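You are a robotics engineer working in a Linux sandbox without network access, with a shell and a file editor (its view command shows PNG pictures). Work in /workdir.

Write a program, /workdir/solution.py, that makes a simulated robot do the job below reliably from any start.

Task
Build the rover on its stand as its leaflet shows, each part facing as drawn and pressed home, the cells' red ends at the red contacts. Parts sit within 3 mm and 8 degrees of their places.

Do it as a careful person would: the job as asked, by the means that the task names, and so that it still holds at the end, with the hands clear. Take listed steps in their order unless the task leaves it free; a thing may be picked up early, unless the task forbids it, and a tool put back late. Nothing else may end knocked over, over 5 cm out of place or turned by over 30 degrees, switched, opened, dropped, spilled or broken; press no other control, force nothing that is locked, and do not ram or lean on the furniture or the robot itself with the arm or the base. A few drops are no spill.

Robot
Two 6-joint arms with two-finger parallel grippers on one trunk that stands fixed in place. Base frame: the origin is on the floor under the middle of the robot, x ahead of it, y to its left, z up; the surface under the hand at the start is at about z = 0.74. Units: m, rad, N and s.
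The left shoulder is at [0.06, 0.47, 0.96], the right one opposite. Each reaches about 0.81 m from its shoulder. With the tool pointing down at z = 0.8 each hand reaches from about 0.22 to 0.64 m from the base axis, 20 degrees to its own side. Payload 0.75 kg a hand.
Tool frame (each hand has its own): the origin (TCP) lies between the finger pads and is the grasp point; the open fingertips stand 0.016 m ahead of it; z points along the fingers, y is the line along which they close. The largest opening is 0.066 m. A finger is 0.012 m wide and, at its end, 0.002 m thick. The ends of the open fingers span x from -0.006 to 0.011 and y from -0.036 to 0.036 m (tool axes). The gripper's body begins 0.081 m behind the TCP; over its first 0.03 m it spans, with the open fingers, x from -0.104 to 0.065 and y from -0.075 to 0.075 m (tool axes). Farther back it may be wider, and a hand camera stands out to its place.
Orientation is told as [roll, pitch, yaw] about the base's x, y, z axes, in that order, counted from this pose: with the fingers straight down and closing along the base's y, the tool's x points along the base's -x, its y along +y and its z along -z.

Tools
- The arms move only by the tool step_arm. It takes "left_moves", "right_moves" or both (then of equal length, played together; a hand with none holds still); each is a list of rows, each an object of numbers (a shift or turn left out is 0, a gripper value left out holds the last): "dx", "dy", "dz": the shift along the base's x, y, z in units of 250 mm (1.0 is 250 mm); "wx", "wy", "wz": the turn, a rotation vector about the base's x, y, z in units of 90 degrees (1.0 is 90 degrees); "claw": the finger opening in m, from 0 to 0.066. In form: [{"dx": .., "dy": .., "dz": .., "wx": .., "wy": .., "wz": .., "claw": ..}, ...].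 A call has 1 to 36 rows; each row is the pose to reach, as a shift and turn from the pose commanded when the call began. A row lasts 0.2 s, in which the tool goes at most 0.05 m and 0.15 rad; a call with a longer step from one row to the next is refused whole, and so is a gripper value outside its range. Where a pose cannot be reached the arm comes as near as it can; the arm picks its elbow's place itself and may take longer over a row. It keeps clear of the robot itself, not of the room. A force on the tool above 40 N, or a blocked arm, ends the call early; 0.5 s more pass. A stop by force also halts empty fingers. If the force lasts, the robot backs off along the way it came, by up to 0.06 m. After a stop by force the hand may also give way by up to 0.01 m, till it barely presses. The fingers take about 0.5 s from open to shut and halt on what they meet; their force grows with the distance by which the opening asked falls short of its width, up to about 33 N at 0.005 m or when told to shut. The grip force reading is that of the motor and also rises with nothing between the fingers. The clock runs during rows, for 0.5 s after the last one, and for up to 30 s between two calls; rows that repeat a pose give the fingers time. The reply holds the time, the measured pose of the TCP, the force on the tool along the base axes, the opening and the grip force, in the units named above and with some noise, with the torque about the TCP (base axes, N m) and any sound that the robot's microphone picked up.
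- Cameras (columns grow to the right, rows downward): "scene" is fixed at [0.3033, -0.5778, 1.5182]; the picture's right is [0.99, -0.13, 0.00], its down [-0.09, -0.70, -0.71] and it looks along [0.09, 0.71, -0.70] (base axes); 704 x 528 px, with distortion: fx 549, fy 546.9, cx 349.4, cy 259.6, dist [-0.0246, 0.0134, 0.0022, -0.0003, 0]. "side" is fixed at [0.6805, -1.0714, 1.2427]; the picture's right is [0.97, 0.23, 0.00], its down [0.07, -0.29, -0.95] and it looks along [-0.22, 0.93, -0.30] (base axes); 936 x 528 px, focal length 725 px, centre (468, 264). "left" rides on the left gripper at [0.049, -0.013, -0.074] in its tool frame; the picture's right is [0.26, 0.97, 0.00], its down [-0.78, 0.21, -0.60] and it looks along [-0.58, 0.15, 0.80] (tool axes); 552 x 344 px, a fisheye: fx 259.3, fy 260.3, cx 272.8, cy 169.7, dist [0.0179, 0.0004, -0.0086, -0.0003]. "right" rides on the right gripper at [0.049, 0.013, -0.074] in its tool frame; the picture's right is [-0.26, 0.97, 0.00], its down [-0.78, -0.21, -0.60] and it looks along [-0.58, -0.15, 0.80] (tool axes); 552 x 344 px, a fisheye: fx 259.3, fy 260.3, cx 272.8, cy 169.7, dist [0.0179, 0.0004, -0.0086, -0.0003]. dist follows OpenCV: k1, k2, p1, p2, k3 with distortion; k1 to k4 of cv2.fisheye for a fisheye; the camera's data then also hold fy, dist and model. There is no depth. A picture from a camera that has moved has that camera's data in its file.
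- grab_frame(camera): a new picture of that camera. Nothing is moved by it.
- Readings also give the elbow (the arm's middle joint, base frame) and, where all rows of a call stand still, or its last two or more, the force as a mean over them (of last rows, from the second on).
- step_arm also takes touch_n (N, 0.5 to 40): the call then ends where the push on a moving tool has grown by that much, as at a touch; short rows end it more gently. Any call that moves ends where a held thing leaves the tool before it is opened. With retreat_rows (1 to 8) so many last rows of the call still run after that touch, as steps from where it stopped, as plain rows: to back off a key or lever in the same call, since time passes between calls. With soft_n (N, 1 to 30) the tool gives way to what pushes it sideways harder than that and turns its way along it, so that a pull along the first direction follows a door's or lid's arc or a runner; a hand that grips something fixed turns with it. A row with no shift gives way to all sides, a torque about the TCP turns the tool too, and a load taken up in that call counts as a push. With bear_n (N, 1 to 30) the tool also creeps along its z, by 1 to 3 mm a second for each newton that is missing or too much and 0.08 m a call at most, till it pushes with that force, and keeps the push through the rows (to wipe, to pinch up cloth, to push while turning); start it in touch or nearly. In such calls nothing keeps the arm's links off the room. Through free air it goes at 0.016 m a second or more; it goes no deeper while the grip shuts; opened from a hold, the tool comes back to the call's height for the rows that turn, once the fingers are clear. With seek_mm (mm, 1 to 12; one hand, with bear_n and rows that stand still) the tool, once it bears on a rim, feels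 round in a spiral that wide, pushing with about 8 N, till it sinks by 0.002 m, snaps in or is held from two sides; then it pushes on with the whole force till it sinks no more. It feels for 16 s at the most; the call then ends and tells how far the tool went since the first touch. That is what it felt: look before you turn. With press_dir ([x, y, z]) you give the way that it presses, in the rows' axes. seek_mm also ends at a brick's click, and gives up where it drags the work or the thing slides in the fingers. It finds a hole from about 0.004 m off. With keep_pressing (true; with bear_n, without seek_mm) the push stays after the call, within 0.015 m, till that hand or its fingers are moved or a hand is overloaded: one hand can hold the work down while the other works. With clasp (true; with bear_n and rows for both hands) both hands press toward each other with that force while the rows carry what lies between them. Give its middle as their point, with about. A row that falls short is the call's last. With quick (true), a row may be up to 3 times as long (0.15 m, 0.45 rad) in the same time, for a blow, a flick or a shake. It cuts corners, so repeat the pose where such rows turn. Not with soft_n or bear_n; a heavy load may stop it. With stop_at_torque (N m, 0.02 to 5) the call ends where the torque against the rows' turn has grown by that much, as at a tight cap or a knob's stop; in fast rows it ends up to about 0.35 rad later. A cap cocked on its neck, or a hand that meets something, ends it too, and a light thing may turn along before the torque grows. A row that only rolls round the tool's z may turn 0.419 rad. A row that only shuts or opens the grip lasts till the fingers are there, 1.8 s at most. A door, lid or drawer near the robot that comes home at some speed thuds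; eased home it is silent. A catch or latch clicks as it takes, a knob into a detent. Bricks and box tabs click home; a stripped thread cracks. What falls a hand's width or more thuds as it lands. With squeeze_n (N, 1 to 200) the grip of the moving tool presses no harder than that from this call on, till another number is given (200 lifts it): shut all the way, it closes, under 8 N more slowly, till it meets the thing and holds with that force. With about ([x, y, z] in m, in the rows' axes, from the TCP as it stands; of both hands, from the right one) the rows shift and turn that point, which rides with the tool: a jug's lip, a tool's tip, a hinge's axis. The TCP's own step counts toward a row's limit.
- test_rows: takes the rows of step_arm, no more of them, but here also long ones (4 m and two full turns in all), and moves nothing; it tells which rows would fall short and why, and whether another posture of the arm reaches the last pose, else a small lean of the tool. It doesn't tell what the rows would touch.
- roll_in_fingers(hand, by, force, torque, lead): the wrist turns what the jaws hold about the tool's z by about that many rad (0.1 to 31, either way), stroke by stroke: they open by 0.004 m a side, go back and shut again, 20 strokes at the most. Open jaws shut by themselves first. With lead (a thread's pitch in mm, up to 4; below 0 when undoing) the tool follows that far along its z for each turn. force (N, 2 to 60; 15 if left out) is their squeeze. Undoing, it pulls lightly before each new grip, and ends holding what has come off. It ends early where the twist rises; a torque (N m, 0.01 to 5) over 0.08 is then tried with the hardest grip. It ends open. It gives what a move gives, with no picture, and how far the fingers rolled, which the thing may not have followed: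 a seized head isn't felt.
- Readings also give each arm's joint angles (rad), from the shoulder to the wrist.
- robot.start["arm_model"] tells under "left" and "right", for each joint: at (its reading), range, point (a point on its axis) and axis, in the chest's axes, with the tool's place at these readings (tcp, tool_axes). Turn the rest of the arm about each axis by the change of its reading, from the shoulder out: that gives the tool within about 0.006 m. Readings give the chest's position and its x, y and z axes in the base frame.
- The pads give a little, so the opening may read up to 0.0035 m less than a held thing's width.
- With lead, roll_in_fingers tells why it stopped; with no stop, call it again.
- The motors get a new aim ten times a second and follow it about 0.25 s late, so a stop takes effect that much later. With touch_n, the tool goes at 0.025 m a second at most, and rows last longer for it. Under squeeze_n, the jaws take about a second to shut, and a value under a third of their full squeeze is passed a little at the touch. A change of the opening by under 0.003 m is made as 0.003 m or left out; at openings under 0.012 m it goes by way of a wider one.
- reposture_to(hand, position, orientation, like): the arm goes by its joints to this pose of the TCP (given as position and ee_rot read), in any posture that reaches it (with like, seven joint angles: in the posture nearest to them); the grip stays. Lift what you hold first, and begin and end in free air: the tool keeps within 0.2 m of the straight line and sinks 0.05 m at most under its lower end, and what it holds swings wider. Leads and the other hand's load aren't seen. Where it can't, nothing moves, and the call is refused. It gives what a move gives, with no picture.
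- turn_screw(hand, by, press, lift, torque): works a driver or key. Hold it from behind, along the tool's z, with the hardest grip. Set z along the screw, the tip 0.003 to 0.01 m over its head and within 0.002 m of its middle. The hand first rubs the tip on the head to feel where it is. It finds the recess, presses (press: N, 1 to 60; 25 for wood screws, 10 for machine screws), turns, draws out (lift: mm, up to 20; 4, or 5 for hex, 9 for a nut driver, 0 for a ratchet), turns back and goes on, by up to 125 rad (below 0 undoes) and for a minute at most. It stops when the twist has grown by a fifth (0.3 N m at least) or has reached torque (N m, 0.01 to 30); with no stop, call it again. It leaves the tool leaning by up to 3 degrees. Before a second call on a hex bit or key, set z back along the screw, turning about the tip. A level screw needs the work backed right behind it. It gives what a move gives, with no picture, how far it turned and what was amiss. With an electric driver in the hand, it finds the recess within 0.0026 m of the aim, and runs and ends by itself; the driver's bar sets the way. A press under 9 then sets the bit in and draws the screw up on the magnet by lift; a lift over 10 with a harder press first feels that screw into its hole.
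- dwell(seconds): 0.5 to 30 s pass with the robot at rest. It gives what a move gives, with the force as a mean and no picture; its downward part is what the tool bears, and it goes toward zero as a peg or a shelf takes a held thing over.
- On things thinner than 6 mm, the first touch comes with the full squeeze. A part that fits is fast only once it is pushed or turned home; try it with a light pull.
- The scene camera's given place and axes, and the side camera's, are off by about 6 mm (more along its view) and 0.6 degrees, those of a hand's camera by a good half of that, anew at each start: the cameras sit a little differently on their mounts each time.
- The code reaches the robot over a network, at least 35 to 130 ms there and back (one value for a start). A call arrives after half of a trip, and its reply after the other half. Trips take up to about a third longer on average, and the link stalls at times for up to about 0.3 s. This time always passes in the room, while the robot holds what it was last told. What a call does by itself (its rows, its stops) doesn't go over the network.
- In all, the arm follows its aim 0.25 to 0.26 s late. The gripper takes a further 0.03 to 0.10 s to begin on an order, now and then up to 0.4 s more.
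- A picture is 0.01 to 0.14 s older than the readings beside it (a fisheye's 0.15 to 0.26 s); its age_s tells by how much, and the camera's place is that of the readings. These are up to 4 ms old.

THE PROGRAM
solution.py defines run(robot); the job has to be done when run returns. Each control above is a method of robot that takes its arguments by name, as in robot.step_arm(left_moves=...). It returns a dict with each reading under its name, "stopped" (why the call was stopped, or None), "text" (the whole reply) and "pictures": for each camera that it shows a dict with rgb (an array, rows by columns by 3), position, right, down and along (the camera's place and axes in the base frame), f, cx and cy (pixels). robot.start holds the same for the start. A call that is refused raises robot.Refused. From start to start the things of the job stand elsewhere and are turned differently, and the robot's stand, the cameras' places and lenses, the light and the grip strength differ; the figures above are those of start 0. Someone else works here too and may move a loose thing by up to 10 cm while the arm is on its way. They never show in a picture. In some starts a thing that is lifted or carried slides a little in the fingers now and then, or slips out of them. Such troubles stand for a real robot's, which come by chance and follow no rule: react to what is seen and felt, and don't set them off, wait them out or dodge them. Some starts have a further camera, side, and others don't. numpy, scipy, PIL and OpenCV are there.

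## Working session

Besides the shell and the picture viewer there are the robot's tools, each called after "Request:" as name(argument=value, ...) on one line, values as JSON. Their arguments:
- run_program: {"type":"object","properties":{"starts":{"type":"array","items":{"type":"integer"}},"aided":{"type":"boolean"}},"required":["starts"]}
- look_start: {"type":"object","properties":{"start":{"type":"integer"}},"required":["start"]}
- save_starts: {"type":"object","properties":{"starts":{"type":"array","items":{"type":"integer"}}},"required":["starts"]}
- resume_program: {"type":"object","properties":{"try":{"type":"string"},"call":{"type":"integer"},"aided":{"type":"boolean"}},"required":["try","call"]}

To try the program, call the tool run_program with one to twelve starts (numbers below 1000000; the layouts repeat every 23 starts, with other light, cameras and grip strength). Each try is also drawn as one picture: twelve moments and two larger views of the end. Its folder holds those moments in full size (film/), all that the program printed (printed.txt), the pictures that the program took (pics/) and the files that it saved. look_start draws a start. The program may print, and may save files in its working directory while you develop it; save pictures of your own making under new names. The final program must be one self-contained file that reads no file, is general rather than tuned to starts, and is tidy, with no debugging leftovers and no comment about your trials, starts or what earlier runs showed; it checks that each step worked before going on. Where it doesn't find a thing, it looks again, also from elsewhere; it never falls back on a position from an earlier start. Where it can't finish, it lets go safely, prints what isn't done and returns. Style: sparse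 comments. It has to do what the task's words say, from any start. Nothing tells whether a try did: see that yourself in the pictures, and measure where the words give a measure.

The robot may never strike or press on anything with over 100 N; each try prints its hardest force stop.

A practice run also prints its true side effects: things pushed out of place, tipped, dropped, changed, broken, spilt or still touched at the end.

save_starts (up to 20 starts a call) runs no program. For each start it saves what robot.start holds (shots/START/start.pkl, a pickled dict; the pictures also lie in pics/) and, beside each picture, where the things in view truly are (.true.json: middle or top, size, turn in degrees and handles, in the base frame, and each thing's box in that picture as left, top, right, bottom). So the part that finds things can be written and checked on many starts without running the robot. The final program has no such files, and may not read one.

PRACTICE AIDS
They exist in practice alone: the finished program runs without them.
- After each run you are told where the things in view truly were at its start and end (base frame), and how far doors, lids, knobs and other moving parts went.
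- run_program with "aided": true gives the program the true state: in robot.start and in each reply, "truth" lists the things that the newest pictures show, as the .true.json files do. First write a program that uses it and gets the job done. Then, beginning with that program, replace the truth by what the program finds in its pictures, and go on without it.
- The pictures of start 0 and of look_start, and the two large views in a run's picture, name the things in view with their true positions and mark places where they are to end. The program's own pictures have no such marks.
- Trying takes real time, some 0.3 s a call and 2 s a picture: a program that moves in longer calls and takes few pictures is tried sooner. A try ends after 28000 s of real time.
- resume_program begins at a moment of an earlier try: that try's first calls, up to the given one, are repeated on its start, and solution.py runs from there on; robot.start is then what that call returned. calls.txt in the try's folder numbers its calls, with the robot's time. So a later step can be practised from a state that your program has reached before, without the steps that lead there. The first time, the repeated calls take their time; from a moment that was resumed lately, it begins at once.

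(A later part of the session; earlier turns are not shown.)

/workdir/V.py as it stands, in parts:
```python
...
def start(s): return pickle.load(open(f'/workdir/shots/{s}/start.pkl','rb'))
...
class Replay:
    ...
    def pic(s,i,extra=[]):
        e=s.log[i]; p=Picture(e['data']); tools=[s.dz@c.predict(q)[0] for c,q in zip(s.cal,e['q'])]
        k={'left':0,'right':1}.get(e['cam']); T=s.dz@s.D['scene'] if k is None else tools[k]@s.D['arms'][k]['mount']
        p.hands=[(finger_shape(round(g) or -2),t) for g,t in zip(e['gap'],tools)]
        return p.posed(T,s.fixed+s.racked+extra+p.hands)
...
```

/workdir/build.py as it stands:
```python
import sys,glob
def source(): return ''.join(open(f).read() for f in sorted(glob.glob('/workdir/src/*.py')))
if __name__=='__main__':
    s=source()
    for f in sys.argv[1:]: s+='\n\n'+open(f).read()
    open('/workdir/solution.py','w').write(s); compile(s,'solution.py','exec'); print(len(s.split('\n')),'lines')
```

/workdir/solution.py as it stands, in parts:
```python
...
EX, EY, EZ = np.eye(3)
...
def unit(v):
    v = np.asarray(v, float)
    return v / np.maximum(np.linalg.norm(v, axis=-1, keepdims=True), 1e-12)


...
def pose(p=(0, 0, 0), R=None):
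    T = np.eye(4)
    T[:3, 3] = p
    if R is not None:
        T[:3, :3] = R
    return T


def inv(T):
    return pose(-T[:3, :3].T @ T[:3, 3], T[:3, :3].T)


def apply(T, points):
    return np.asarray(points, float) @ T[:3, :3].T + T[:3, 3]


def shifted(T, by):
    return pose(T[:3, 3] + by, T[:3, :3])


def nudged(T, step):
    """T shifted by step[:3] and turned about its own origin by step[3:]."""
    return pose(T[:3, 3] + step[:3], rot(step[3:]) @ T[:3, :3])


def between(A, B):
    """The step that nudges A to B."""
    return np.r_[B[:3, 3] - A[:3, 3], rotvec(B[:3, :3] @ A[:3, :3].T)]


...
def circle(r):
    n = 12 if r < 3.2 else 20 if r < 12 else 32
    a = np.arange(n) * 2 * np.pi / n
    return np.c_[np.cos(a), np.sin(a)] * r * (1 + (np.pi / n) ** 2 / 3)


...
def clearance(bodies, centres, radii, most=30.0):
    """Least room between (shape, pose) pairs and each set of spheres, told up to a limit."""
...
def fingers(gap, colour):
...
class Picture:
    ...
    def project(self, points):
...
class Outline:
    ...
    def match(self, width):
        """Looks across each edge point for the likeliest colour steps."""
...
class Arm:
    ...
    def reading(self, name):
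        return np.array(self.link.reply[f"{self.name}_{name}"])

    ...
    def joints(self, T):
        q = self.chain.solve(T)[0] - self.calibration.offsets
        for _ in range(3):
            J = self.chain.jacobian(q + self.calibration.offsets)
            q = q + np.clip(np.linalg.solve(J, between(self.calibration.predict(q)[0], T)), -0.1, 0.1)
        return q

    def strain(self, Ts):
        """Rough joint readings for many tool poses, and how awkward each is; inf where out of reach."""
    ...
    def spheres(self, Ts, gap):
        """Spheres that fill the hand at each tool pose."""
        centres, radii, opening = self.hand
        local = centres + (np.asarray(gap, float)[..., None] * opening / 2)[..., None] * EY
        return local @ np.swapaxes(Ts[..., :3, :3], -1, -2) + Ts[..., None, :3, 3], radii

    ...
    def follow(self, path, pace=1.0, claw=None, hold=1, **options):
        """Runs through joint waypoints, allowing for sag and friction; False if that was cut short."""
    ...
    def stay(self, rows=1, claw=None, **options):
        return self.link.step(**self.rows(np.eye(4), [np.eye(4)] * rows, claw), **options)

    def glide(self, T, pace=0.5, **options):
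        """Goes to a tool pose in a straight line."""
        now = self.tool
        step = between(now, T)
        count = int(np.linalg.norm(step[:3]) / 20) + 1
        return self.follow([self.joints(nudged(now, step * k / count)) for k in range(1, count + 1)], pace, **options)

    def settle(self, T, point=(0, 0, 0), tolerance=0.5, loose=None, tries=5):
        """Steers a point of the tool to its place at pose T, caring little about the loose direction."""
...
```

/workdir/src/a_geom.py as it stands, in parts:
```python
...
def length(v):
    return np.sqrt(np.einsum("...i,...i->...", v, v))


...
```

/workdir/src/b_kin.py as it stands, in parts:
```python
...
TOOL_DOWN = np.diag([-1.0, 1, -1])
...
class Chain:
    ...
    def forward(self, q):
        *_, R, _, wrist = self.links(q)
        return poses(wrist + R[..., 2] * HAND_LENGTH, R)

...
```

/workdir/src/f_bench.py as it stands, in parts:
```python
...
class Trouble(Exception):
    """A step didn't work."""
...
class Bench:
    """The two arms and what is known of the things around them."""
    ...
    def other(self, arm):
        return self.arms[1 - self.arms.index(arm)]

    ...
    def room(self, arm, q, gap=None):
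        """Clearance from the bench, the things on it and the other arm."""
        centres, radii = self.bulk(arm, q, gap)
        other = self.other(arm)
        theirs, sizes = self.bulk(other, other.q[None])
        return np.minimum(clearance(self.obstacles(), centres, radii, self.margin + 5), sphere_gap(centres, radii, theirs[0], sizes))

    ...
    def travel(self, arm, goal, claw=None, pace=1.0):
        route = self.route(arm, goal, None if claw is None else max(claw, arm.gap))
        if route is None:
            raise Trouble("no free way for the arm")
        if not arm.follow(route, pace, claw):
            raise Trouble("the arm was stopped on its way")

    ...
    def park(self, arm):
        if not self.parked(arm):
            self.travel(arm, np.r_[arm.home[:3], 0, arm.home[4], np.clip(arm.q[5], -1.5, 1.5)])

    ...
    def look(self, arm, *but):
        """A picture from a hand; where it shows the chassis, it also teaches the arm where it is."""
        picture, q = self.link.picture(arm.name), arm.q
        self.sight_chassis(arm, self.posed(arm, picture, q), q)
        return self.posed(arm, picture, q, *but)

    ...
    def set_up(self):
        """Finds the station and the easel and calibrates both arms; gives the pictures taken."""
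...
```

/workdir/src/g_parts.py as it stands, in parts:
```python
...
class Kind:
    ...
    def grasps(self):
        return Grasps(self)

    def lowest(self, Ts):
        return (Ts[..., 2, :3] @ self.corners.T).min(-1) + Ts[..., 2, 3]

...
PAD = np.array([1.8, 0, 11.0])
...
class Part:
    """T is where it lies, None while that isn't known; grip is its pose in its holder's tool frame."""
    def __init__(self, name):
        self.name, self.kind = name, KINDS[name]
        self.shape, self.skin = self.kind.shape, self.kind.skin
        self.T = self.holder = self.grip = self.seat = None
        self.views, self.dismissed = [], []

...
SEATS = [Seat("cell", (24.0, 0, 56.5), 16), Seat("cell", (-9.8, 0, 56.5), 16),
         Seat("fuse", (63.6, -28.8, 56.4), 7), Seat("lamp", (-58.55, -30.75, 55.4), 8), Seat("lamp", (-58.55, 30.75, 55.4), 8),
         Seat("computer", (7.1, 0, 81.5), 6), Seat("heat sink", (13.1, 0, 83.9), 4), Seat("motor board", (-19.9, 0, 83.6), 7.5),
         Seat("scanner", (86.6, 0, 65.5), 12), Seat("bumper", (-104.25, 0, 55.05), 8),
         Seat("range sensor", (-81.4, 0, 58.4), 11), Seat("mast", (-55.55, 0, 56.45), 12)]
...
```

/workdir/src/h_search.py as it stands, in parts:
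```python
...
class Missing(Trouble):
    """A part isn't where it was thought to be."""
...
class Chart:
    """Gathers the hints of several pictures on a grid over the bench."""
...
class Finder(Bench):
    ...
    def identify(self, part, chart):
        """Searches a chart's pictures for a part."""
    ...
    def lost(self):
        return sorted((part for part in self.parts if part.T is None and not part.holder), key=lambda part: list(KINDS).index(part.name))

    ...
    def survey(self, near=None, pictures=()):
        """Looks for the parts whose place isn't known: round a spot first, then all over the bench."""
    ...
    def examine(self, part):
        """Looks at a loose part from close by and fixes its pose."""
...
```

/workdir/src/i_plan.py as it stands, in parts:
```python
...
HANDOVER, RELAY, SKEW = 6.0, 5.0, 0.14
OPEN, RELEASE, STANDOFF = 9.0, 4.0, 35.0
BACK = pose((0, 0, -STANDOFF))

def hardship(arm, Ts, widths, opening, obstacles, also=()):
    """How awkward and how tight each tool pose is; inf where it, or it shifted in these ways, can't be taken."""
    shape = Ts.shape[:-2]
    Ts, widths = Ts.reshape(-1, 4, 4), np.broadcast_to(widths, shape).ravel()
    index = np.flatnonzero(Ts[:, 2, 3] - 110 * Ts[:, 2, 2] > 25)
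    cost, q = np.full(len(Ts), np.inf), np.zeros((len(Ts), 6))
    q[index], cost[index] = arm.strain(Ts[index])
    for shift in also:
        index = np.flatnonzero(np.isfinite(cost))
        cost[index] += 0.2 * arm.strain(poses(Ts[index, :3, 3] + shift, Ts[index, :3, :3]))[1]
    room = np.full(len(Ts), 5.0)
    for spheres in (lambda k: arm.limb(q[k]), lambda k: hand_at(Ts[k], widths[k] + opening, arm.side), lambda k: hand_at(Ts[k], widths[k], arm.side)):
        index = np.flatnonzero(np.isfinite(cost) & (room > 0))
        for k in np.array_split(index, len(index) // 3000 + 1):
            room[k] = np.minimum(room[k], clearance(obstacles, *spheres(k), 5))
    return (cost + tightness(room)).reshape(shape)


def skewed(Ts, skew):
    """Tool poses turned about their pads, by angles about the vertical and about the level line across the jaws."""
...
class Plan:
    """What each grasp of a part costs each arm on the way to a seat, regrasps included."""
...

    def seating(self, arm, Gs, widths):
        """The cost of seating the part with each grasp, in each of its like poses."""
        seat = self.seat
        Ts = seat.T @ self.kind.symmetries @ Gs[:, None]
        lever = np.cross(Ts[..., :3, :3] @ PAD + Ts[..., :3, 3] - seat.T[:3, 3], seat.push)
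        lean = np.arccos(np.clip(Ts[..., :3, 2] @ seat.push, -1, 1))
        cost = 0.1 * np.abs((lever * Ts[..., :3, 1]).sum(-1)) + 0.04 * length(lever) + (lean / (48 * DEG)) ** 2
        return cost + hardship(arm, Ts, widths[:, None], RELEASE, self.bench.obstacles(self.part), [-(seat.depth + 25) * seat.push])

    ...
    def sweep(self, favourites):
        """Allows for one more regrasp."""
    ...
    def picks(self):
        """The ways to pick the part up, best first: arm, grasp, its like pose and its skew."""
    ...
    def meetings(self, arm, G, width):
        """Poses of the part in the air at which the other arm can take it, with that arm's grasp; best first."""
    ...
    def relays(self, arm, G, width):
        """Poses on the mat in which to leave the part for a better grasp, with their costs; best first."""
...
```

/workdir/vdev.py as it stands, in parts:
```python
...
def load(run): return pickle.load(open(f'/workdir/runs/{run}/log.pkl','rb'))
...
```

View /workdir/start0/pics/000_scene.png

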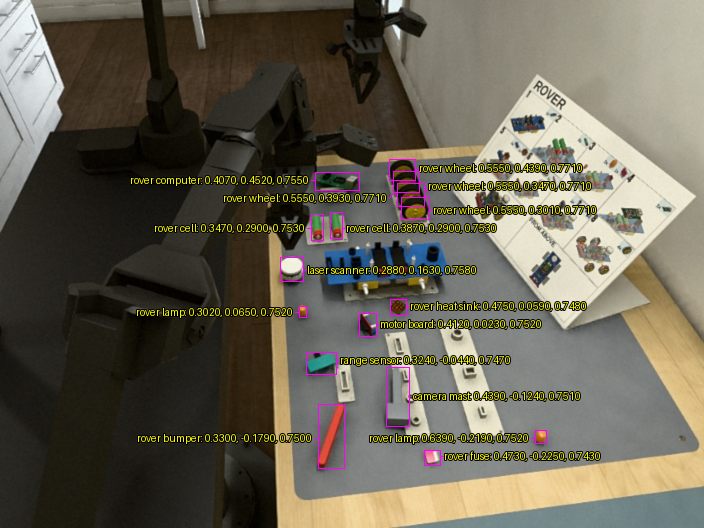

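```bash
cd /workdir; ls runs; cat tmp/fake.py; python -c "
import json
d=json.load(open('shots/0/pics/000_scene.true.json'))
print([k for k in d])
for t in d['things']: print(t)
"
```

```text
003_start1
004_start0
005_start0
006_start4
007_start4
008_start19
008_start6
008_start8
009_start4
010_start0
010_start13
010_start20
010_start4
exec(open('/workdir/V.py').read())
class Fake:
    def __init__(s,n):
        s.start=start(n); s.last=dict(s.start); s.n=0
    def step_arm(s,**k):
        r=dict(s.last); r['stopped']=None; r['text']=''
        for h in ('left','right'):
            if h+'_moves' in k:
                rows=k[h+'_moves']; assert len(rows)<=36; T0=pose(np.array(r[h+'_position'])*1000,Rotation.from_euler('xyz',r[h+'_ee_rot']).as_matrix()@TOOL_DOWN); P=T0
                for w in rows:
                    T=nudged(T0,np.array([w[a] for a in ('dx','dy','dz','wx','wy','wz')])*[250,250,250,np.pi/2,np.pi/2,np.pi/2]); a=apart(P,T); assert a[0]<50 and a[1]<.15,a; P=T
                r[h+'_position']=T[:3,3]/1000; r[h+'_ee_rot']=Rotation.from_matrix(T[:3,:3]@TOOL_DOWN).as_euler('xyz'); print(h,len(rows),T[:3,3].round())
        s.last=r; return r
    def grab_frame(s,camera): return s.start
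if __name__=='__main__':
    b=Bench(Fake(int(sys.argv[1])),[]); t=time.time()
    try: b.set_up()
    except Trouble as e: print(e)
    print(time.time()-t)
['time_s', 'things']
{'name': 'rover wheel', 'centre': [0.555, 0.439, 0.771], 'size': [0.054, 0.054, 0.02], 'yaw': 0.0, 'tilt': 90, 'foot_top_z': [0.744, 0.798], 'box': [389, 159, 415, 180]}
{'name': 'rover wheel', 'centre': [0.555, 0.393, 0.771], 'size': [0.054, 0.054, 0.02], 'yaw': 0.0, 'tilt': 90, 'foot_top_z': [0.744, 0.798], 'box': [393, 171, 419, 192]}
{'name': 'rover wheel', 'centre': [0.555, 0.347, 0.771], 'size': [0.054, 0.054, 0.02], 'yaw': 0.0, 'tilt': 90, 'foot_top_z': [0.744, 0.798], 'box': [397, 183, 424, 206]}
{'name': 'rover wheel', 'centre': [0.555, 0.301, 0.771], 'size': [0.054, 0.054, 0.02], 'yaw': 0.0, 'tilt': 90, 'foot_top_z': [0.744, 0.798], 'box': [401, 197, 429, 219]}
{'name': 'rover cell', 'centre': [0.347, 0.29, 0.753], 'size': [0.065, 0.018, 0.018], 'yaw': -90.0, 'tilt': 10, 'foot_top_z': [0.742, 0.764], 'box': [311, 214, 323, 240]}
{'name': 'rover cell', 'centre': [0.387, 0.29, 0.753], 'size': [0.065, 0.018, 0.018], 'yaw': -90.0, 'tilt': 10, 'foot_top_z': [0.742, 0.764], 'box': [330, 212, 342, 238]}
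{'name': 'rover computer', 'centre': [0.407, 0.452, 0.755], 'size': [0.056, 0.088, 0.017], 'yaw': -121.0, 'tilt': 14, 'foot_top_z': [0.74, 0.77], 'box': [315, 172, 359, 190]}
{'name': 'rover heat sink', 'centre': [0.475, 0.059, 0.748], 'size': [0.02, 0.02, 0.016], 'yaw': -136.0, 'tilt': 0, 'foot_top_z': [0.74, 0.756], 'box': [390, 299, 406, 315]}
{'name': 'motor board', 'centre': [0.412, 0.023, 0.752], 'size': [0.04, 0.024, 0.019], 'yaw': 110.0, 'tilt': 93, 'foot_top_z': [0.739, 0.764], 'box': [359, 313, 376, 336]}
{'name': 'rover fuse', 'centre': [0.473, -0.225, 0.743], 'size': [0.019, 0.005, 0.02], 'yaw': -89.0, 'tilt': 90, 'foot_top_z': [0.74, 0.745], 'box': [424, 450, 440, 465]}
{'name': 'rover lamp', 'centre': [0.302, 0.065, 0.752], 'size': [0.014, 0.014, 0.024], 'yaw': 10.0, 'tilt': 0, 'foot_top_z': [0.74, 0.764], 'box': [299, 306, 306, 317]}
{'name': 'rover lamp', 'centre': [0.639, -0.219, 0.752], 'size': [0.014, 0.014, 0.024], 'yaw': 109.0, 'tilt': 0, 'foot_top_z': [0.74, 0.764], 'box': [535, 430, 546, 443]}
{'name': 'laser scanner', 'centre': [0.288, 0.163, 0.758], 'size': [0.042, 0.042, 0.036], 'yaw': 95.0, 'tilt': 0, 'foot_top_z': [0.74, 0.776], 'box': [280, 257, 303, 281]}
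{'name': 'camera mast', 'centre': [0.439, -0.124, 0.751], 'size': [0.034, 0.027, 0.102], 'yaw': -9.0, 'tilt': 85, 'foot_top_z': [0.733, 0.769], 'box': [386, 367, 409, 426]}
{'name': 'range sensor', 'centre': [0.324, -0.044, 0.747], 'size': [0.045, 0.015, 0.032], 'yaw': 17.0, 'tilt': 90, 'foot_top_z': [0.74, 0.755], 'box': [306, 352, 336, 374]}
{'name': 'rover bumper', 'centre': [0.33, -0.179, 0.75], 'size': [0.1, 0.012, 0.02], 'yaw': -114.0, 'tilt': 0, 'foot_top_z': [0.74, 0.76], 'box': [318, 404, 344, 468]}
```

```bash
cd /workdir; cat tmp/v1.py; cat src/a_zcolours.py | head -30; ls tmp | head -100
```

```text
exec(open('/workdir/V.py').read())
for run in sys.argv[1:]:
    R=Replay(run); R.racked=[]
    class B(Finder):
        def __init__(s): s.parts=[Part(x.name) for x in SEATS]; s.easel=R.fixed[3:]
    b=B(); t=time.time(); P=[R.pic(i) for i in range(17)]
    C=Chart(P)
    for p in b.lost(): b.identify(p,C)
    print(run,'%.1f s'%(time.time()-t)); tr=[(NAMES[t['name']],np.array(t['centre'])*1000-R.c) for t in truth0(R.n) if t['name'] in NAMES]
    print([(p.name,None if p.T is None else round(float(min(np.linalg.norm(p.middle-X) for n,X in tr if n==p.name)),1)) for p in b.parts])


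# ---------------------------------------------------------------- colours

# Against the mat: log brightness and its spread; two hue coordinates, their spread outward and sideways.
COLOURS = dict(
    blue=(-0.04, 0.28, -0.30, -0.54, 0.18, 0.05), black=(-1.10, 0.42, 0.06, 0.10, 0.15, 0.07),
    white=(0.30, 0.32, 0.03, 0.10, 0.06, 0.035), red=(-0.25, 0.38, 0.91, 0.53, 0.30, 0.06),
    yellow=(-0.33, 0.32, 0.22, 0.85, 0.20, 0.05), green=(-0.55, 0.30, -0.63, 0.08, 0.24, 0.06),
    lime=(-0.04, 0.27, -0.53, 0.24, 0.16, 0.05), orange=(-0.06, 0.30, 0.48, 0.70, 0.26, 0.05),
    copper=(-0.50, 0.40, 0.54, 0.63, 0.19, 0.06), pink=(0.18, 0.27, 0.57, 0.14, 0.17, 0.04),
    teal=(0.02, 0.27, -0.57, -0.23, 0.19, 0.04), silver=(0.15, 0.42, 0.03, 0.08, 0.09, 0.06),
    grey=(0.06, 0.32, 0.0, 0.01, 0.04, 0.03), mat=(0.0, 0.22, 0.0, 0.01, 0.04, 0.03),
    wood=(0.31, 0.20, 0.14, 0.29, 0.11, 0.04), blind=(-1.30, 0.37, 0.10, 0.21, 0.10, 0.05))
COLOUR_NAMES = list(COLOURS)
TONE_MEANS = np.array([(light, a, b) for light, _, a, b, _, _ in COLOURS.values()])
TONE_SCALES = np.array([rot(EX * np.arctan2(b, a)) / (spread, outward, sideways)
                        for _, spread, a, b, outward, sideways in COLOURS.values()])


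a.png
b.png
ba.py
big.py
c.png
colours.pkl
crops.py
f.py
f2.py
fake.py
fits.pkl
g.py
h.py
k.py
m.py
mm.py
q.py
s1.pkl
s1.py
s2.pkl
s2.py
s3.py
s4.py
s5.py
sag.py
scene_T.pkl
sheet.py
t1.py
t2.py
t3.py
t4.py
t5.py
t6.py
t7.py
top.py
top2.py
tr.py
tr.txt
u1.py
u2.py
u3.py
u4.py
u5.py
u6.py
u7.py
u8.py
v1.py
```

```bash
cd /workdir; cat >> V.py <<'EOF'
class FakeRobot:
    def __init__(s,n): s.start=start(n)
def offline(run, cls=None):
    """A bench with a replay's calibration and parts found from its pictures."""
    R=Replay(run); R.racked=[]
    b=(cls or Finder)(FakeRobot(R.n),[Part(x.name) for x in SEATS]); b.easel=R.fixed[3:]; b.margin=20
    for a,c,d in zip(b.arms,R.cal,R.D['arms']):
        a.chain=c.chain; a.calibration=c; a.mount=d['mount']
        T=a.motors.forward(a.home); b.link.reply[a.name+'_position']=T[:3,3]/1000; b.link.reply[a.name+'_ee_rot']=Rotation.from_matrix(T[:3,:3]@TOOL_DOWN).as_euler('xyz')
    f=f'/workdir/tmp/found_{run}.pkl'
    if not os.path.exists(f):
        C=Chart([R.pic(i) for i in range(17)])
        for p in b.lost(): b.identify(p,C)
        pickle.dump([p.T for p in b.parts],open(f,'wb'))
    for p,T in zip(b.parts,pickle.load(open(f,'rb'))):
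        p.T=T.copy()
        if p.name not in RACKED: p.T[2,3]-=min(p.kind.lowest(p.T),0) if p.kind.lowest(p.T)<0 else p.kind.lowest(p.T)*(p.kind.lowest(p.T)<3)
    return b
EOF
cat > tmp/p1.py <<'EOF'
exec(open('/workdir/V.py').read())
_dbg=dbg
def dbg(*a):
    if a[0]!='identify': print('   ',*a)
for run in sys.argv[1:]:
    b=offline(run)
    for seat in SEATS:
        part=min((p for p in b.parts if p.name==seat.name and not p.seat),key=lambda p:length(p.middle-seat.T[:3,3]))
        t=time.time(); plan=Plan(b,part,seat); t1=time.time()
        print(seat.name,part.middle,'n',len(plan.grasps.Ts),{a.name:(round(float(v.min()),1),int(np.isfinite(v).sum())) for a,v in plan.values.items()},'%.1f s'%(t1-t))
        way=next(plan.picks(),None); t2=time.time()
        if way:
            arm,G,w,sk=way
            d=plan.seating(arm,G[None],np.array([w])).min()
            if d>6:
                m=plan.meetings(arm,G,w); t3=time.time(); r=plan.relays(arm,G,w)
                print('    direct %.1f'%d,'meet',len(m),m[0][0] if m else None,'relay',len(r),r[0][0] if r else None,'%.1f %.1f %.1f s'%(t2-t1,t3-t2,time.time()-t3))
            else: print('    direct %.1f'%d,'%.1f s'%(t2-t1))
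        else: print('    NONE')
        part.T,part.seat=seat.T,seat
EOF
export OMP_NUM_THREADS=1; python tmp/p1.py 010_start0
```

```text
cell [-75.7 159.8  13. ] n 960 {'left': (0.0, 244), 'right': (inf, 0)} 0.2 s
    pick cell left total 1.3 value 0.0 sweeps 0 (0, 0) 18.0 [ 0. -0. -1.] [ 0.   0.  12.6]
    direct 0.0 0.1 s
cell [-115.7  159.8   13. ] n 960 {'left': (0.0, 198), 'right': (inf, 0)} 0.2 s
    pick cell left total 1.3 value 0.0 sweeps 0 (0, 0) 18.0 [ 0. -0. -1.] [ 0.   0.  12.6]
    direct 0.0 0.1 s
fuse [   8.76 -354.63    2.88] n 1688 {'left': (0.1, 174), 'right': (inf, 0)} 0.1 s
    pick fuse right total 10.7 value 7.8 sweeps 1 (0, 0) 20.0 [-1.  0.  0.] [ 3.6 -0.  10. ]
    direct inf meet 99 8.550567948537037 relay 12 16.30552833965372 0.4 0.2 0.1 s
lamp [-159.64  -65.26   12.06] n 642 {'left': (0.0, 240), 'right': (0.5, 168)} 0.3 s
    pick lamp left total 0.3 value 0.1 sweeps 0 (0, 0) 14.0 [-0.  0. -1.] [ 0.   0.  15.2]
    direct 0.1 0.3 s
lamp [ 175.07 -348.84   12.  ] n 642 {'left': (0.0, 240), 'right': (1.0, 60)} 0.3 s
    pick lamp right total 1.6 value 1.0 sweeps 0 (0, 0) 14.0 [-0.18 -0.68 -0.71] [ 0. -0. 17.]
    direct 1.0 0.0 s
computer [-56.   320.16  15.48] n 1855 {'left': (0.9, 523), 'right': (inf, 0)} 0.1 s
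    pick computer left total 1.8 value 1.1 sweeps 0 (0, 0) 9.2 [ 0. -0. -1.] [-27.    0.    6.8]
    direct 1.1 0.0 s
heat sink [ 12.14 -70.8    8.13] n 3312 {'left': (0.0, 244), 'right': (3.2, 22)} 0.2 s
    pick heat sink left total 1.1 value 0.5 sweeps 0 (0, 0) 20.0 [ 0.5   0.   -0.87] [ 0.  0. 13.]
    direct 0.5 0.1 s
motor board [ -50.26 -106.84   11.96] n 2074 {'left': (0.0, 421), 'right': (2.4, 33)} 0.1 s
    pick motor board right total 8.1 value 7.4 sweeps 1 (0, 0) 40.0 [-0.71  0.    0.71] [4.5 0.  8.3]
    direct inf meet 54 8.21419250643233 relay 19 13.12652982533194 0.6 0.2 0.1 s
scanner [-173.26   34.53   18.34] n 1024 {'left': (0.1, 336), 'right': (inf, 0)} 0.2 s
    pick scanner left total 0.1 value 0.1 sweeps 0 (0, 0) 42.0 [-0.07 -0.25 -0.97] [ 0.  0. 23.]
    direct 0.1 0.3 s
bumper [-133.21 -309.25   10.15] n 6816 {'left': (0.0, 1064), 'right': (0.5, 652)} 0.4 s
    pick bumper right total 0.9 value 0.5 sweeps 0 (0, 0) 12.0 [-0.   -0.5  -0.87] [ 0.  0. 17.]
    direct 0.5 0.0 s
range sensor [-138.22 -173.26    8.26] n 991 {'left': (0.0, 209), 'right': (2.8, 12)} 0.0 s
    pick range sensor right total 8.3 value 6.8 sweeps 1 (0, 0) 10.0 [-0.97  0.    0.26] [2.32 0.   4.78]
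    direct inf meet 55 7.647781472724917 relay 24 13.229527363100324 0.4 0.2 0.2 s
mast [ -23.96 -253.67    9.29] n 4026 {'left': (0.1, 1260), 'right': (0.9, 63)} 0.2 s
    pick mast right total 7.0 value 6.6 sweeps 1 (0, 0) 34.0 [-0.97  0.   -0.26] [ 5.9  0.  93. ]
    direct inf meet 29 8.357991202129929 relay 23 6.188962168964426 0.8 0.2 0.2 s
wheel [ 92.2 171.   31. ] n 768 {'left': (3.7, 44), 'right': (0.5, 240)} 0.2 s
    pick wheel left total 4.0 value 3.7 sweeps 0 (0, 0) 54.0 [ 0. -0. -1.] [0. 5. 0.]
    direct 3.7 0.3 s
wheel [ 92.2 217.   31. ] n 768 {'left': (2.5, 144), 'right': (0.2, 376)} 0.4 s
    pick wheel left total 2.5 value 2.5 sweeps 0 (0, 0) 54.0 [ 0.   -0.26 -0.97] [0. 0. 0.]
    direct 2.5 0.3 s
wheel [ 92.2 263.   31. ] n 768 {'left': (0.4, 440), 'right': (inf, 0)} 0.4 s
    pick wheel left total 0.9 value 0.4 sweeps 0 (0, 0) 54.0 [ 0.   -0.87 -0.5 ] [0. 0. 0.]
    direct 0.4 0.3 s
wheel [ 92.2 309.   31. ] n 768 {'left': (0.4, 370), 'right': (inf, 0)} 0.5 s
    pick wheel left total 0.9 value 0.4 sweeps 0 (0, 0) 54.0 [ 0.   -0.87 -0.5 ] [0. 0. 0.]
    direct 0.4 0.2 s
```

```bash
cd /workdir; df -h . | tail -1; du -sh runs; ls runs/010_start0; ls runs/010_start0/pics | head -8; ls runs/010_start0/pics | wc -l; cat runs/010_start0/pics/$(ls runs/010_start0/pics | grep json | sed -n 8p) | head -c 600; echo; head -12 runs/010_start0/calls.txt | cut -c1-200; cat runs/010_start0/printed.txt | tail -5
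```

```text
/dev/vda        252G  2.1G   80G   3% /
485M	runs
calls.txt
film
film.png
log.pkl
pics
printed.txt
solution.py
000_left.json
000_left.png
000_right.json
000_right.png
000_scene.json
000_scene.png
000_side.json
000_side.png
124
{"position": [0.5605, 0.1953, 0.9974], "right": [-0.7922, -0.3799, 0.4776], "down": [-0.3157, 0.9249, 0.2122], "along": [-0.5223, 0.0174, -0.8525], "f": 259.3, "cx": 272.8, "cy": 169.7, "fy": 260.3, "dist": [0.0179, 0.0004, -0.0086, -0.0003], "model": "fisheye", "age_s": 0.173}
1 2.1 s step_arm
2 5.7 s step_arm
3 5.8 s grab_frame
4 9.1 s step_arm
5 9.2 s grab_frame
6 11.9 s step_arm
7 12.0 s grab_frame
8 16.1 s step_arm
9 16.2 s grab_frame
10 18.5 s step_arm
11 18.6 s grab_frame
12 23.1 s step_arm
setup t 43.9 cpu 6.1 [4, 4] [255.  61.   0.]
range sensor no place to look from
end t 231.7 cpu 13.9 [10, 21]
```

```bash
cd /workdir; cat > src/j_build.py <<'EOF'


# ---------------------------------------------------------------- handling parts

class Dropped(Trouble):
    """A part has left the fingers."""


class Builder(Finder):
    """Picks the parts up, regrasps them where needed and presses them home."""

    def held(self, part):
        return part.holder.tool @ part.grip

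    def close_on(self, arm, part, seen, G, width, skew=(0, 0)):
        """From the standoff: moves the fingers round a part seen at this pose and shuts them."""
        T = skewed(seen @ G, skew)
        if not (arm.glide(T @ pose((0, 0, -12))) and arm.settle(T @ pose((0, 0, -12)), PAD, 0.8, T[:3, 2], 3) < 3 and arm.glide(T, 0.2)):
            raise Trouble(f"the fingers can't get round the {part.name}")
        miss = arm.settle(T, PAD, 0.6, T[:3, 1], 3)
        error = between(pose(PAD), inv(G) @ inv(seen) @ arm.tool @ pose(PAD)) * (1, 0, 1, 0, 1, 0)
        arm.stay(3, claw=0)
        dbg("closed", part.name, "miss %.1f" % miss, error[[0, 2]], "gap %.1f of %.1f" % (arm.gap, width), arm.reading("grasp_force"))
        if not -5 < arm.gap - width < 3:
            raise Trouble(f"the {part.name} isn't between the fingers")
        return inv(G @ nudged(pose(PAD), error) @ pose(-PAD))

    def let_go(self, arm, T):
        """Opens the fingers a little, leaving their part at pose T, and draws the hand back."""
        part = arm.load
        arm.stay(2, claw=part.width + RELEASE + 1)
        arm.load = part.holder = None
        part.T = T
        self.withdraw(arm, part)

    def withdraw(self, arm, *but):
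        tool = arm.tool
        ways = [shifted(tool, STANDOFF * unit(k * EZ - tool[:3, 2])) for k in (0, 0.5, 2)]
        for T in ways:
            if np.isfinite(arm.strain(T[None])[1][0]) and self.room(arm, arm.joints(T)[None])[0] > 0:
                break
        arm.glide(T, 0.4)

    def fetch(self, part, seat):
        self.examine(part)
        sunk = part.kind.lowest(part.T)
        sunk = sunk * (sunk < 2) * EZ
        part.T = shifted(part.T, -sunk)
        for arm, G, width, skew in itertools.islice(Plan(self, part, seat).picks(), 10):
            self.park(self.other(arm))
            opening = width + OPEN + 0.3 * np.abs(skew).sum()
            route = self.route(arm, arm.joints(skewed(part.T @ G, skew) @ BACK), opening)
            if route:
                break
        else:
            raise Trouble(f"the {part.name} can't be reached")
        if not arm.follow(route, claw=opening):
            raise Trouble("the arm was stopped on its way")
        seen, score = self.match(part, shifted(part.T, sunk), self.look(arm, part), (2, 2, 1), (2, 2, 4))
        if score < FAINTEST:
            raise Missing(f"the {part.name} isn't where it was seen")
        try:
            part.grip = self.close_on(arm, part, seen, G, width, skew)
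        except Trouble:
            arm.stay(2, claw=opening)
            self.withdraw(arm)
            raise
        arm.load, part.holder, part.width = part, arm, width
        arm.glide(shifted(arm.tool, 30 * EZ), 0.25)
        self.check_grip(arm)

    def check_grip(self, arm):
        """Looks at how the part sits in the fingers."""
        part = arm.load
        picture, tool = self.look(arm, part), arm.tool
        seen, score = self.match(part, tool @ part.grip, picture, (2, 0.5, 1.5), (2, 6, 2), tool[:3, :3])
        dbg("grip", part.name, "%.2f" % score, "gap %.1f" % arm.gap, ang(between(part.grip @ pose(part.shape.middle), inv(tool) @ seen @ pose(part.shape.middle))))
        if score < 0.1 or arm.gap < part.width - 6:
            part.T = tool @ part.grip
            arm.load = part.holder = None
            raise Dropped(f"the {part.name} has slipped out")
        part.grip = inv(tool) @ seen

    def carry(self, arm, T):
        """Brings the held part to a pose."""
        self.travel(arm, arm.joints(T @ inv(arm.load.grip)), pace=0.7)

    def hand_over(self, giver, T, G, width):
        part, taker = giver.load, self.other(giver)
        self.park(taker)
        self.carry(giver, T)
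        self.check_grip(giver)
        self.travel(taker, taker.joints(self.held(part) @ G @ BACK), width + OPEN)
        seen, score = self.match(part, self.held(part), self.look(taker, part), 2, 2)
        try:
            grip = self.close_on(taker, part, seen, G, width)
        except Trouble:
            taker.stay(2, claw=width + OPEN)
            taker.glide(taker.tool @ BACK)
            raise
        giver.stay(2, claw=part.width + OPEN)
        giver.load, taker.load = None, part
        part.holder, part.grip, part.width = taker, grip, width
        giver.glide(giver.tool @ BACK @ BACK, 0.4)
        self.park(giver)
        self.check_grip(taker)

    def set_down(self, arm, T):
        part = arm.load
        self.carry(arm, shifted(T, 30 * EZ))
        self.check_grip(arm)
        arm.glide(shifted(T, 6 * EZ) @ inv(part.grip))
        arm.settle(shifted(T, 6 * EZ) @ inv(part.grip), part.grip[:3, 3], 0.8)
        arm.glide(T @ inv(part.grip), 0.15)
        self.let_go(arm, T)

    def insert(self, arm, seat, target):
        part = arm.load

        def at(height):
            return shifted(target, -height * seat.push) @ inv(part.grip)

        def tell(word):
            r = self.link.reply
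            dbg(word, part.name, ang(between(target, self.held(part))), "F", arm.reading("ft_force"), r["stopped"], extra(r))

        self.carry(arm, shifted(target, -(seat.depth + 25) * seat.push))
        self.check_grip(arm)
        arm.glide(at(seat.depth + 6), 0.3)
        self.check_grip(arm)
        arm.glide(at(seat.depth + 2), 0.15)
        arm.settle(at(seat.depth + 2), part.grip[:3, 3], 0.35, seat.push)
        tell("hover")
        arm.glide(at(0), 0.06)
        tell("in")
        arm.stay(10, bear_n=10, press_dir=seat.push.tolist())
        tell("bear10")
        arm.stay(10, bear_n=25, press_dir=seat.push.tolist())
        tell("bear25")
        self.check_grip(arm)
        tell("seen")
        self.let_go(arm, target)
        part.seat = seat
        seen, score = self.match(part, target, self.look(arm, part), 1.5, 3)
        dbg("after", part.name, "%.2f" % score, ang(between(target, seen)))

    def advance(self, part, seat):
        """Takes the next step that brings a part nearer to its seat."""
        if not part.holder:
            return self.fetch(part, seat)
        arm, G, plan = part.holder, inv(part.grip), Plan(self, part, seat)
        direct = plan.seating(arm, G[None], np.array([part.width]), 1.5)[0]
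        ways = [(direct.min(), self.insert, (seat, seat.T @ part.kind.symmetries[direct.argmin()]))]
        if direct.min() > RELAY:
            for _ in range(3):
                ways += [(cost, self.hand_over, rest) for cost, *rest in plan.meetings(arm, G, part.width)[:1]]
                ways += [(cost, self.set_down, rest) for cost, *rest in plan.relays(arm, G, part.width)[:1]]
                if min(way[0] for way in ways) < np.inf:
                    break
                plan.sweep({arm: plan.grasps.costs for arm in self.arms})
        cost, action, arguments = min(ways, key=lambda way: way[0])
        dbg("next", part.name, arm.name, [(way[1].__name__, round(float(way[0]), 1)) for way in ways])
        if not np.isfinite(cost):
            raise Trouble(f"no way to seat the {part.name}")
        self.park(self.other(arm))
        action(arm, *arguments)

    def fill(self, seat):
        for _ in range(8):
            spare = [part for part in self.parts if part.name == seat.name and not part.seat]
            part = min(spare, key=lambda part: -1 if part.holder else np.inf if part.T is None else length(part.middle - seat.T[:3, 3]))
            try:
                if part.T is None:
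                    self.survey()
                if part.T is None:
                    break
                self.advance(part, seat)
            except (Missing, Dropped) as trouble:
                dbg("!!", trouble)
                near, part.T = part.middle, None
                self.survey(near)
            except Trouble as trouble:
                dbg("!!", trouble)
            if part.seat:
                return
        raise Trouble(f"the {seat.name} isn't in place")


def run(robot):
    builder = Builder(robot, [Part(seat.name) for seat in SEATS])
    try:
        builder.survey(pictures=builder.set_up())
        for seat in SEATS:
            builder.fill(seat)
        for arm in builder.arms:
            builder.park(arm)
    except Trouble as trouble:
        print("Not finished:", trouble)
EOF
python - <<'EOF'
import re
s=open('/workdir/src/i_plan.py').read()
s=s.replace("def hardship(arm, Ts, widths, opening, obstacles, also=()):","def hardship(arm, Ts, widths, opening, obstacles, also=(), slack=0.0):")
s=s.replace("room[k] = np.minimum(room[k], clearance(obstacles, *spheres(k), 5))","room[k] = np.minimum(room[k], clearance(obstacles, *spheres(k), 5) + slack)")
s=s.replace("def seating(self, arm, Gs, widths):","def seating(self, arm, Gs, widths, slack=0.0):")
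s=s.replace("[-(seat.depth + 25) * seat.push])","[-(seat.depth + 25) * seat.push], slack)")
open('/workdir/src/i_plan.py','w').write(s)
s=open('/workdir/src/f_bench.py').read()
s=s.replace("route = self.route(arm, goal, None if claw is None else max(claw, arm.gap))","route = self.route(arm, goal, claw)")
open('/workdir/src/f_bench.py','w').write(s)
s=open('/workdir/src/g_parts.py').read()
s=s.replace("self.T = self.holder = self.grip = self.seat = None","self.T = self.holder = self.grip = self.width = self.seat = None")
open('/workdir/src/g_parts.py','w').write(s)
EOF
cat > t_dev.py <<'EOF'
import pickle, time, re, traceback, os
np.set_printoptions(precision=1, suppress=True, linewidth=250)
DEV = dict(b=None, lines=[], pics=[], matches=[], calls=[], shots=[], truth={})
def ang(step): return np.array(step) * [1, 1, 1, 57.3, 57.3, 57.3]
def extra(r):
    return " | ".join(l for l in r["text"].split("\n") if not re.match(r"(t|left_[a-z_ ]+|right_[a-z_ ]+|chest [a-z]+):", l))[:300]
def dbg(*a):
    b = DEV["b"]
    line = "%4.0f c%d p%d " % (b.link.reply["t"], len(DEV["calls"]), len(DEV["pics"]) - 1) + " ".join(str(x) for x in a)
    open("dbg.txt", "a").write(line + "\n")
def dbg_match(part, T, found, picture, outline, score):
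    X = apply(found, part.shape.middle); c = picture.project(X)[0]; r = 1.25 * part.shape.radius * picture.focal[0] / length(X - picture.T[:3, 3]) + 12; k = 260 / (2 * r)
    M = np.array([[k, 0, 130 - k * c[0]], [0, k, 130 - k * c[1]]]); im = cv2.warpAffine((255 * (picture.rgb / 255.) ** .65).astype(np.uint8), M, (260, 260), flags=cv2.INTER_CUBIC)
    for uv, a in list(zip(outline.pixels @ M[:, :2].T + M[:, 2], outline.weights)): cv2.circle(im, tuple((uv * 16).astype(int)), 10, (0, 255, 0) if a > .4 else (255, 0, 255), -1, cv2.LINE_AA, 4)
    text = "p%d %s %.2f w%.2f" % (len(DEV["pics"]) - 1, part.name, score, outline.weights.mean() if len(outline.weights) else 0)
    cv2.putText(im, text, (3, 14), 0, .42, (0, 0, 0), 3); cv2.putText(im, text, (3, 14), 0, .42, (255, 255, 0), 1)
    os.makedirs("m", exist_ok=True); cv2.imwrite("m/%03d_%03d.jpg" % (len(DEV["pics"]) - 1, len(DEV["matches"])), im[..., ::-1])
    DEV["matches"].append(dict(pic=len(DEV["pics"]) - 1, name=part.name, prior=T, found=found, score=score, cam=picture.T, grey=picture.grey, w=outline.weights.mean() if len(outline.weights) else 0))
class Spy:
    def __init__(s, robot): s.r, s.start, s.Refused = robot, robot.start, robot.Refused
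    def step_arm(s, **k):
        r = s.r.step_arm(**k); DEV["calls"].append((k, {a: v for a, v in r.items() if a not in ("pictures", "truth")}))
        if r["stopped"] or re.search("click|thud|reach|crack|clear|short", extra(r)): dbg("  ~", r["stopped"], extra(r))
        return r
    def grab_frame(s, camera):
        r = s.r.grab_frame(camera=camera); b = DEV["b"]; DEV["calls"].append((camera, None)); d = r["pictures"][camera]
        DEV["pics"].append(dict(cam=camera, data={k: v for k, v in d.items() if k != "rgb"}, jpg=cv2.imencode(".png", d["rgb"])[1], truth=r.get("truth"), q=[a.q for a in b.arms], gap=[a.gap for a in b.arms], tool=[a.tool for a in b.arms],
                                mount=[a.mount for a in b.arms], scene=b.scene_camera, easel=[T for _, T in b.easel], parts=[(p.name, p.T, p.holder and p.holder.name, p.grip, bool(p.seat)) for p in b.parts]))
        return r
_run, _init = run, Bench.__init__
def _spy_init(self, robot, parts):
    DEV["b"] = self; _init(self, robot, parts)
Bench.__init__ = _spy_init
def run(robot):
    t0 = time.process_time()
    try: _run(Spy(robot))
    except Exception: print(traceback.format_exc()[-900:])
    b = DEV["b"]
    print("t %.0f cpu %.0f pics %d calls %d seated %d" % (b.link.reply["t"], time.process_time() - t0, len(DEV["pics"]), len(DEV["calls"]), sum(bool(p.seat) for p in b.parts)))
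    pickle.dump(dict(pics=DEV["pics"], matches=DEV["matches"], calls=DEV["calls"], arms=[dict(mount=a.mount, shoulder=a.chain.shoulder, heading=a.chain.heading, sightings=a.calibration.sightings) for a in b.arms]), open("log.pkl", "wb"))
EOF
cat > /tmp/few.py <<'EOF'
SEATS_ALL=SEATS
EOF
python build.py t_dev.py; python -m pyflakes solution.py 2>/dev/null | head
```

```text
2105 lines
```

Request:
run_program(starts=[0,13], aided=true)

```text
start 0: the program ran to its end; ended at 933 s after 566 calls; force stops 3, the hardest at 50 N; side effects: none; picture: runs/011_start0/film.png
truly, at the start (base frame, m): rover wheel middle [0.555, 0.439, 0.771], turned 0.0 degrees; rover wheel middle [0.555, 0.393, 0.771], turned 0.0 degrees; rover wheel middle [0.555, 0.347, 0.771], turned 0.0 degrees; rover wheel middle [0.555, 0.301, 0.771], turned 0.0 degrees; rover cell middle [0.347, 0.29, 0.753], turned -90.0 degrees; rover cell middle [0.387, 0.29, 0.753], turned -90.0 degrees; rover computer middle [0.407, 0.452, 0.755], turned -121.0 degrees; rover heat sink middle [0.475, 0.059, 0.748], turned -136.0 degrees; motor board middle [0.412, 0.023, 0.752], turned 110.0 degrees; rover fuse middle [0.473, -0.225, 0.743], turned -89.0 degrees; rover lamp middle [0.302, 0.065, 0.752], turned 10.0 degrees; rover lamp middle [0.639, -0.219, 0.752], turned 109.0 degrees; laser scanner middle [0.288, 0.163, 0.758], turned 95.0 degrees; camera mast middle [0.439, -0.124, 0.751], turned -9.0 degrees; range sensor middle [0.324, -0.044, 0.747], turned 17.0 degrees; rover bumper middle [0.33, -0.179, 0.75], turned -114.0 degrees
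truly, at the end (base frame, m): rover wheel middle [0.555, 0.439, 0.771], turned 0.0 degrees; rover wheel middle [0.555, 0.393, 0.771], turned 0.0 degrees; rover wheel middle [0.555, 0.347, 0.771], turned 0.0 degrees; rover wheel middle [0.555, 0.301, 0.771], turned 0.0 degrees; rover cell middle [0.441, 0.13, 0.808], turned -91.0 degrees; rover cell middle [0.474, 0.13, 0.81], turned -90.0 degrees; rover computer middle [0.466, 0.153, 0.833], turned -78.0 degrees; rover heat sink middle [0.452, 0.158, 0.833], turned 102.0 degrees; motor board middle [0.425, 0.131, 0.821], turned -81.0 degrees; rover fuse middle [0.514, 0.1, 0.814], turned -88.0 degrees; rover lamp middle [0.324, 0.036, 0.747], turned 100.0 degrees; rover lamp middle [0.291, 0.2, 0.747], turned -92.0 degrees; laser scanner middle [0.669, -0.02, 0.761], turned -75.0 degrees; camera mast middle [0.293, -0.001, 0.749], turned -89.0 degrees; range sensor middle [0.364, 0.13, 0.805], turned -84.0 degrees; rover bumper middle [0.32, 0.14, 0.746], turned 88.0 degrees
Not finished: the mast isn't in place
t 933 cpu 76 pics 143 calls 566 seated 11

start 13: the program ran to its end; ended at 883 s after 529 calls; force stops 0; side effects: none; picture: runs/011_start13/film.png
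truly, at the start (base frame, m): rover wheel middle [0.555, 0.339, 0.771], turned 0.0 degrees; rover wheel middle [0.555, 0.293, 0.771], turned 0.0 degrees; rover wheel middle [0.555, 0.247, 0.771], turned 0.0 degrees; rover wheel middle [0.555, 0.201, 0.771], turned 0.0 degrees; rover cell middle [0.347, 0.19, 0.753], turned -90.0 degrees; rover cell middle [0.387, 0.19, 0.753], turned -90.0 degrees; rover computer middle [0.552, 0.418, 0.748], turned -154.0 degrees; rover heat sink middle [0.458, 0.236, 0.748], turned 124.0 degrees; motor board middle [0.438, -0.308, 0.749], turned 177.0 degrees; rover fuse middle [0.31, 0.03, 0.743], turned 148.0 degrees; rover lamp middle [0.663, -0.207, 0.752], turned -27.0 degrees; rover lamp middle [0.487, -0.328, 0.752], turned -123.0 degrees; laser scanner middle [0.331, -0.309, 0.758], turned 1.0 degrees; camera mast middle [0.633, 0.057, 0.749], turned -101.0 degrees; range sensor middle [0.589, -0.218, 0.75], turned 16.0 degrees; rover bumper middle [0.519, -0.092, 0.746], turned -76.0 degrees
truly, at the end (base frame, m): rover wheel middle [0.555, 0.339, 0.771], turned 0.0 degrees; rover wheel middle [0.555, 0.293, 0.771], turned 0.0 degrees; rover wheel middle [0.555, 0.247, 0.771], turned 0.0 degrees; rover wheel middle [0.555, 0.201, 0.771], turned 0.0 degrees; rover cell middle [0.447, 0.03, 0.808], turned -90.0 degrees; rover cell middle [0.481, 0.03, 0.81], turned -91.0 degrees; rover computer middle [0.462, 0.03, 0.834], turned -90.0 degrees; rover heat sink middle [0.468, 0.03, 0.838], turned -90.0 degrees; motor board middle [0.391, 0.033, 0.805], turned -94.0 degrees; rover fuse middle [0.507, 0.023, 0.803], turned -175.0 degrees; rover lamp middle [0.398, -0.001, 0.807], turned 20.0 degrees; rover lamp middle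 [0.398, 0.061, 0.807], turned 31.0 degrees; laser scanner middle [0.543, 0.03, 0.832], turned -66.0 degrees; camera mast middle [0.633, 0.057, 0.749], turned -101.0 degrees; range sensor middle [0.589, -0.218, 0.75], turned 16.0 degrees; rover bumper middle [0.519, -0.092, 0.746], turned -76.0 degrees
Not finished: the scanner isn't in place
t 883 cpu 85 pics 153 calls 529 seated 8
```

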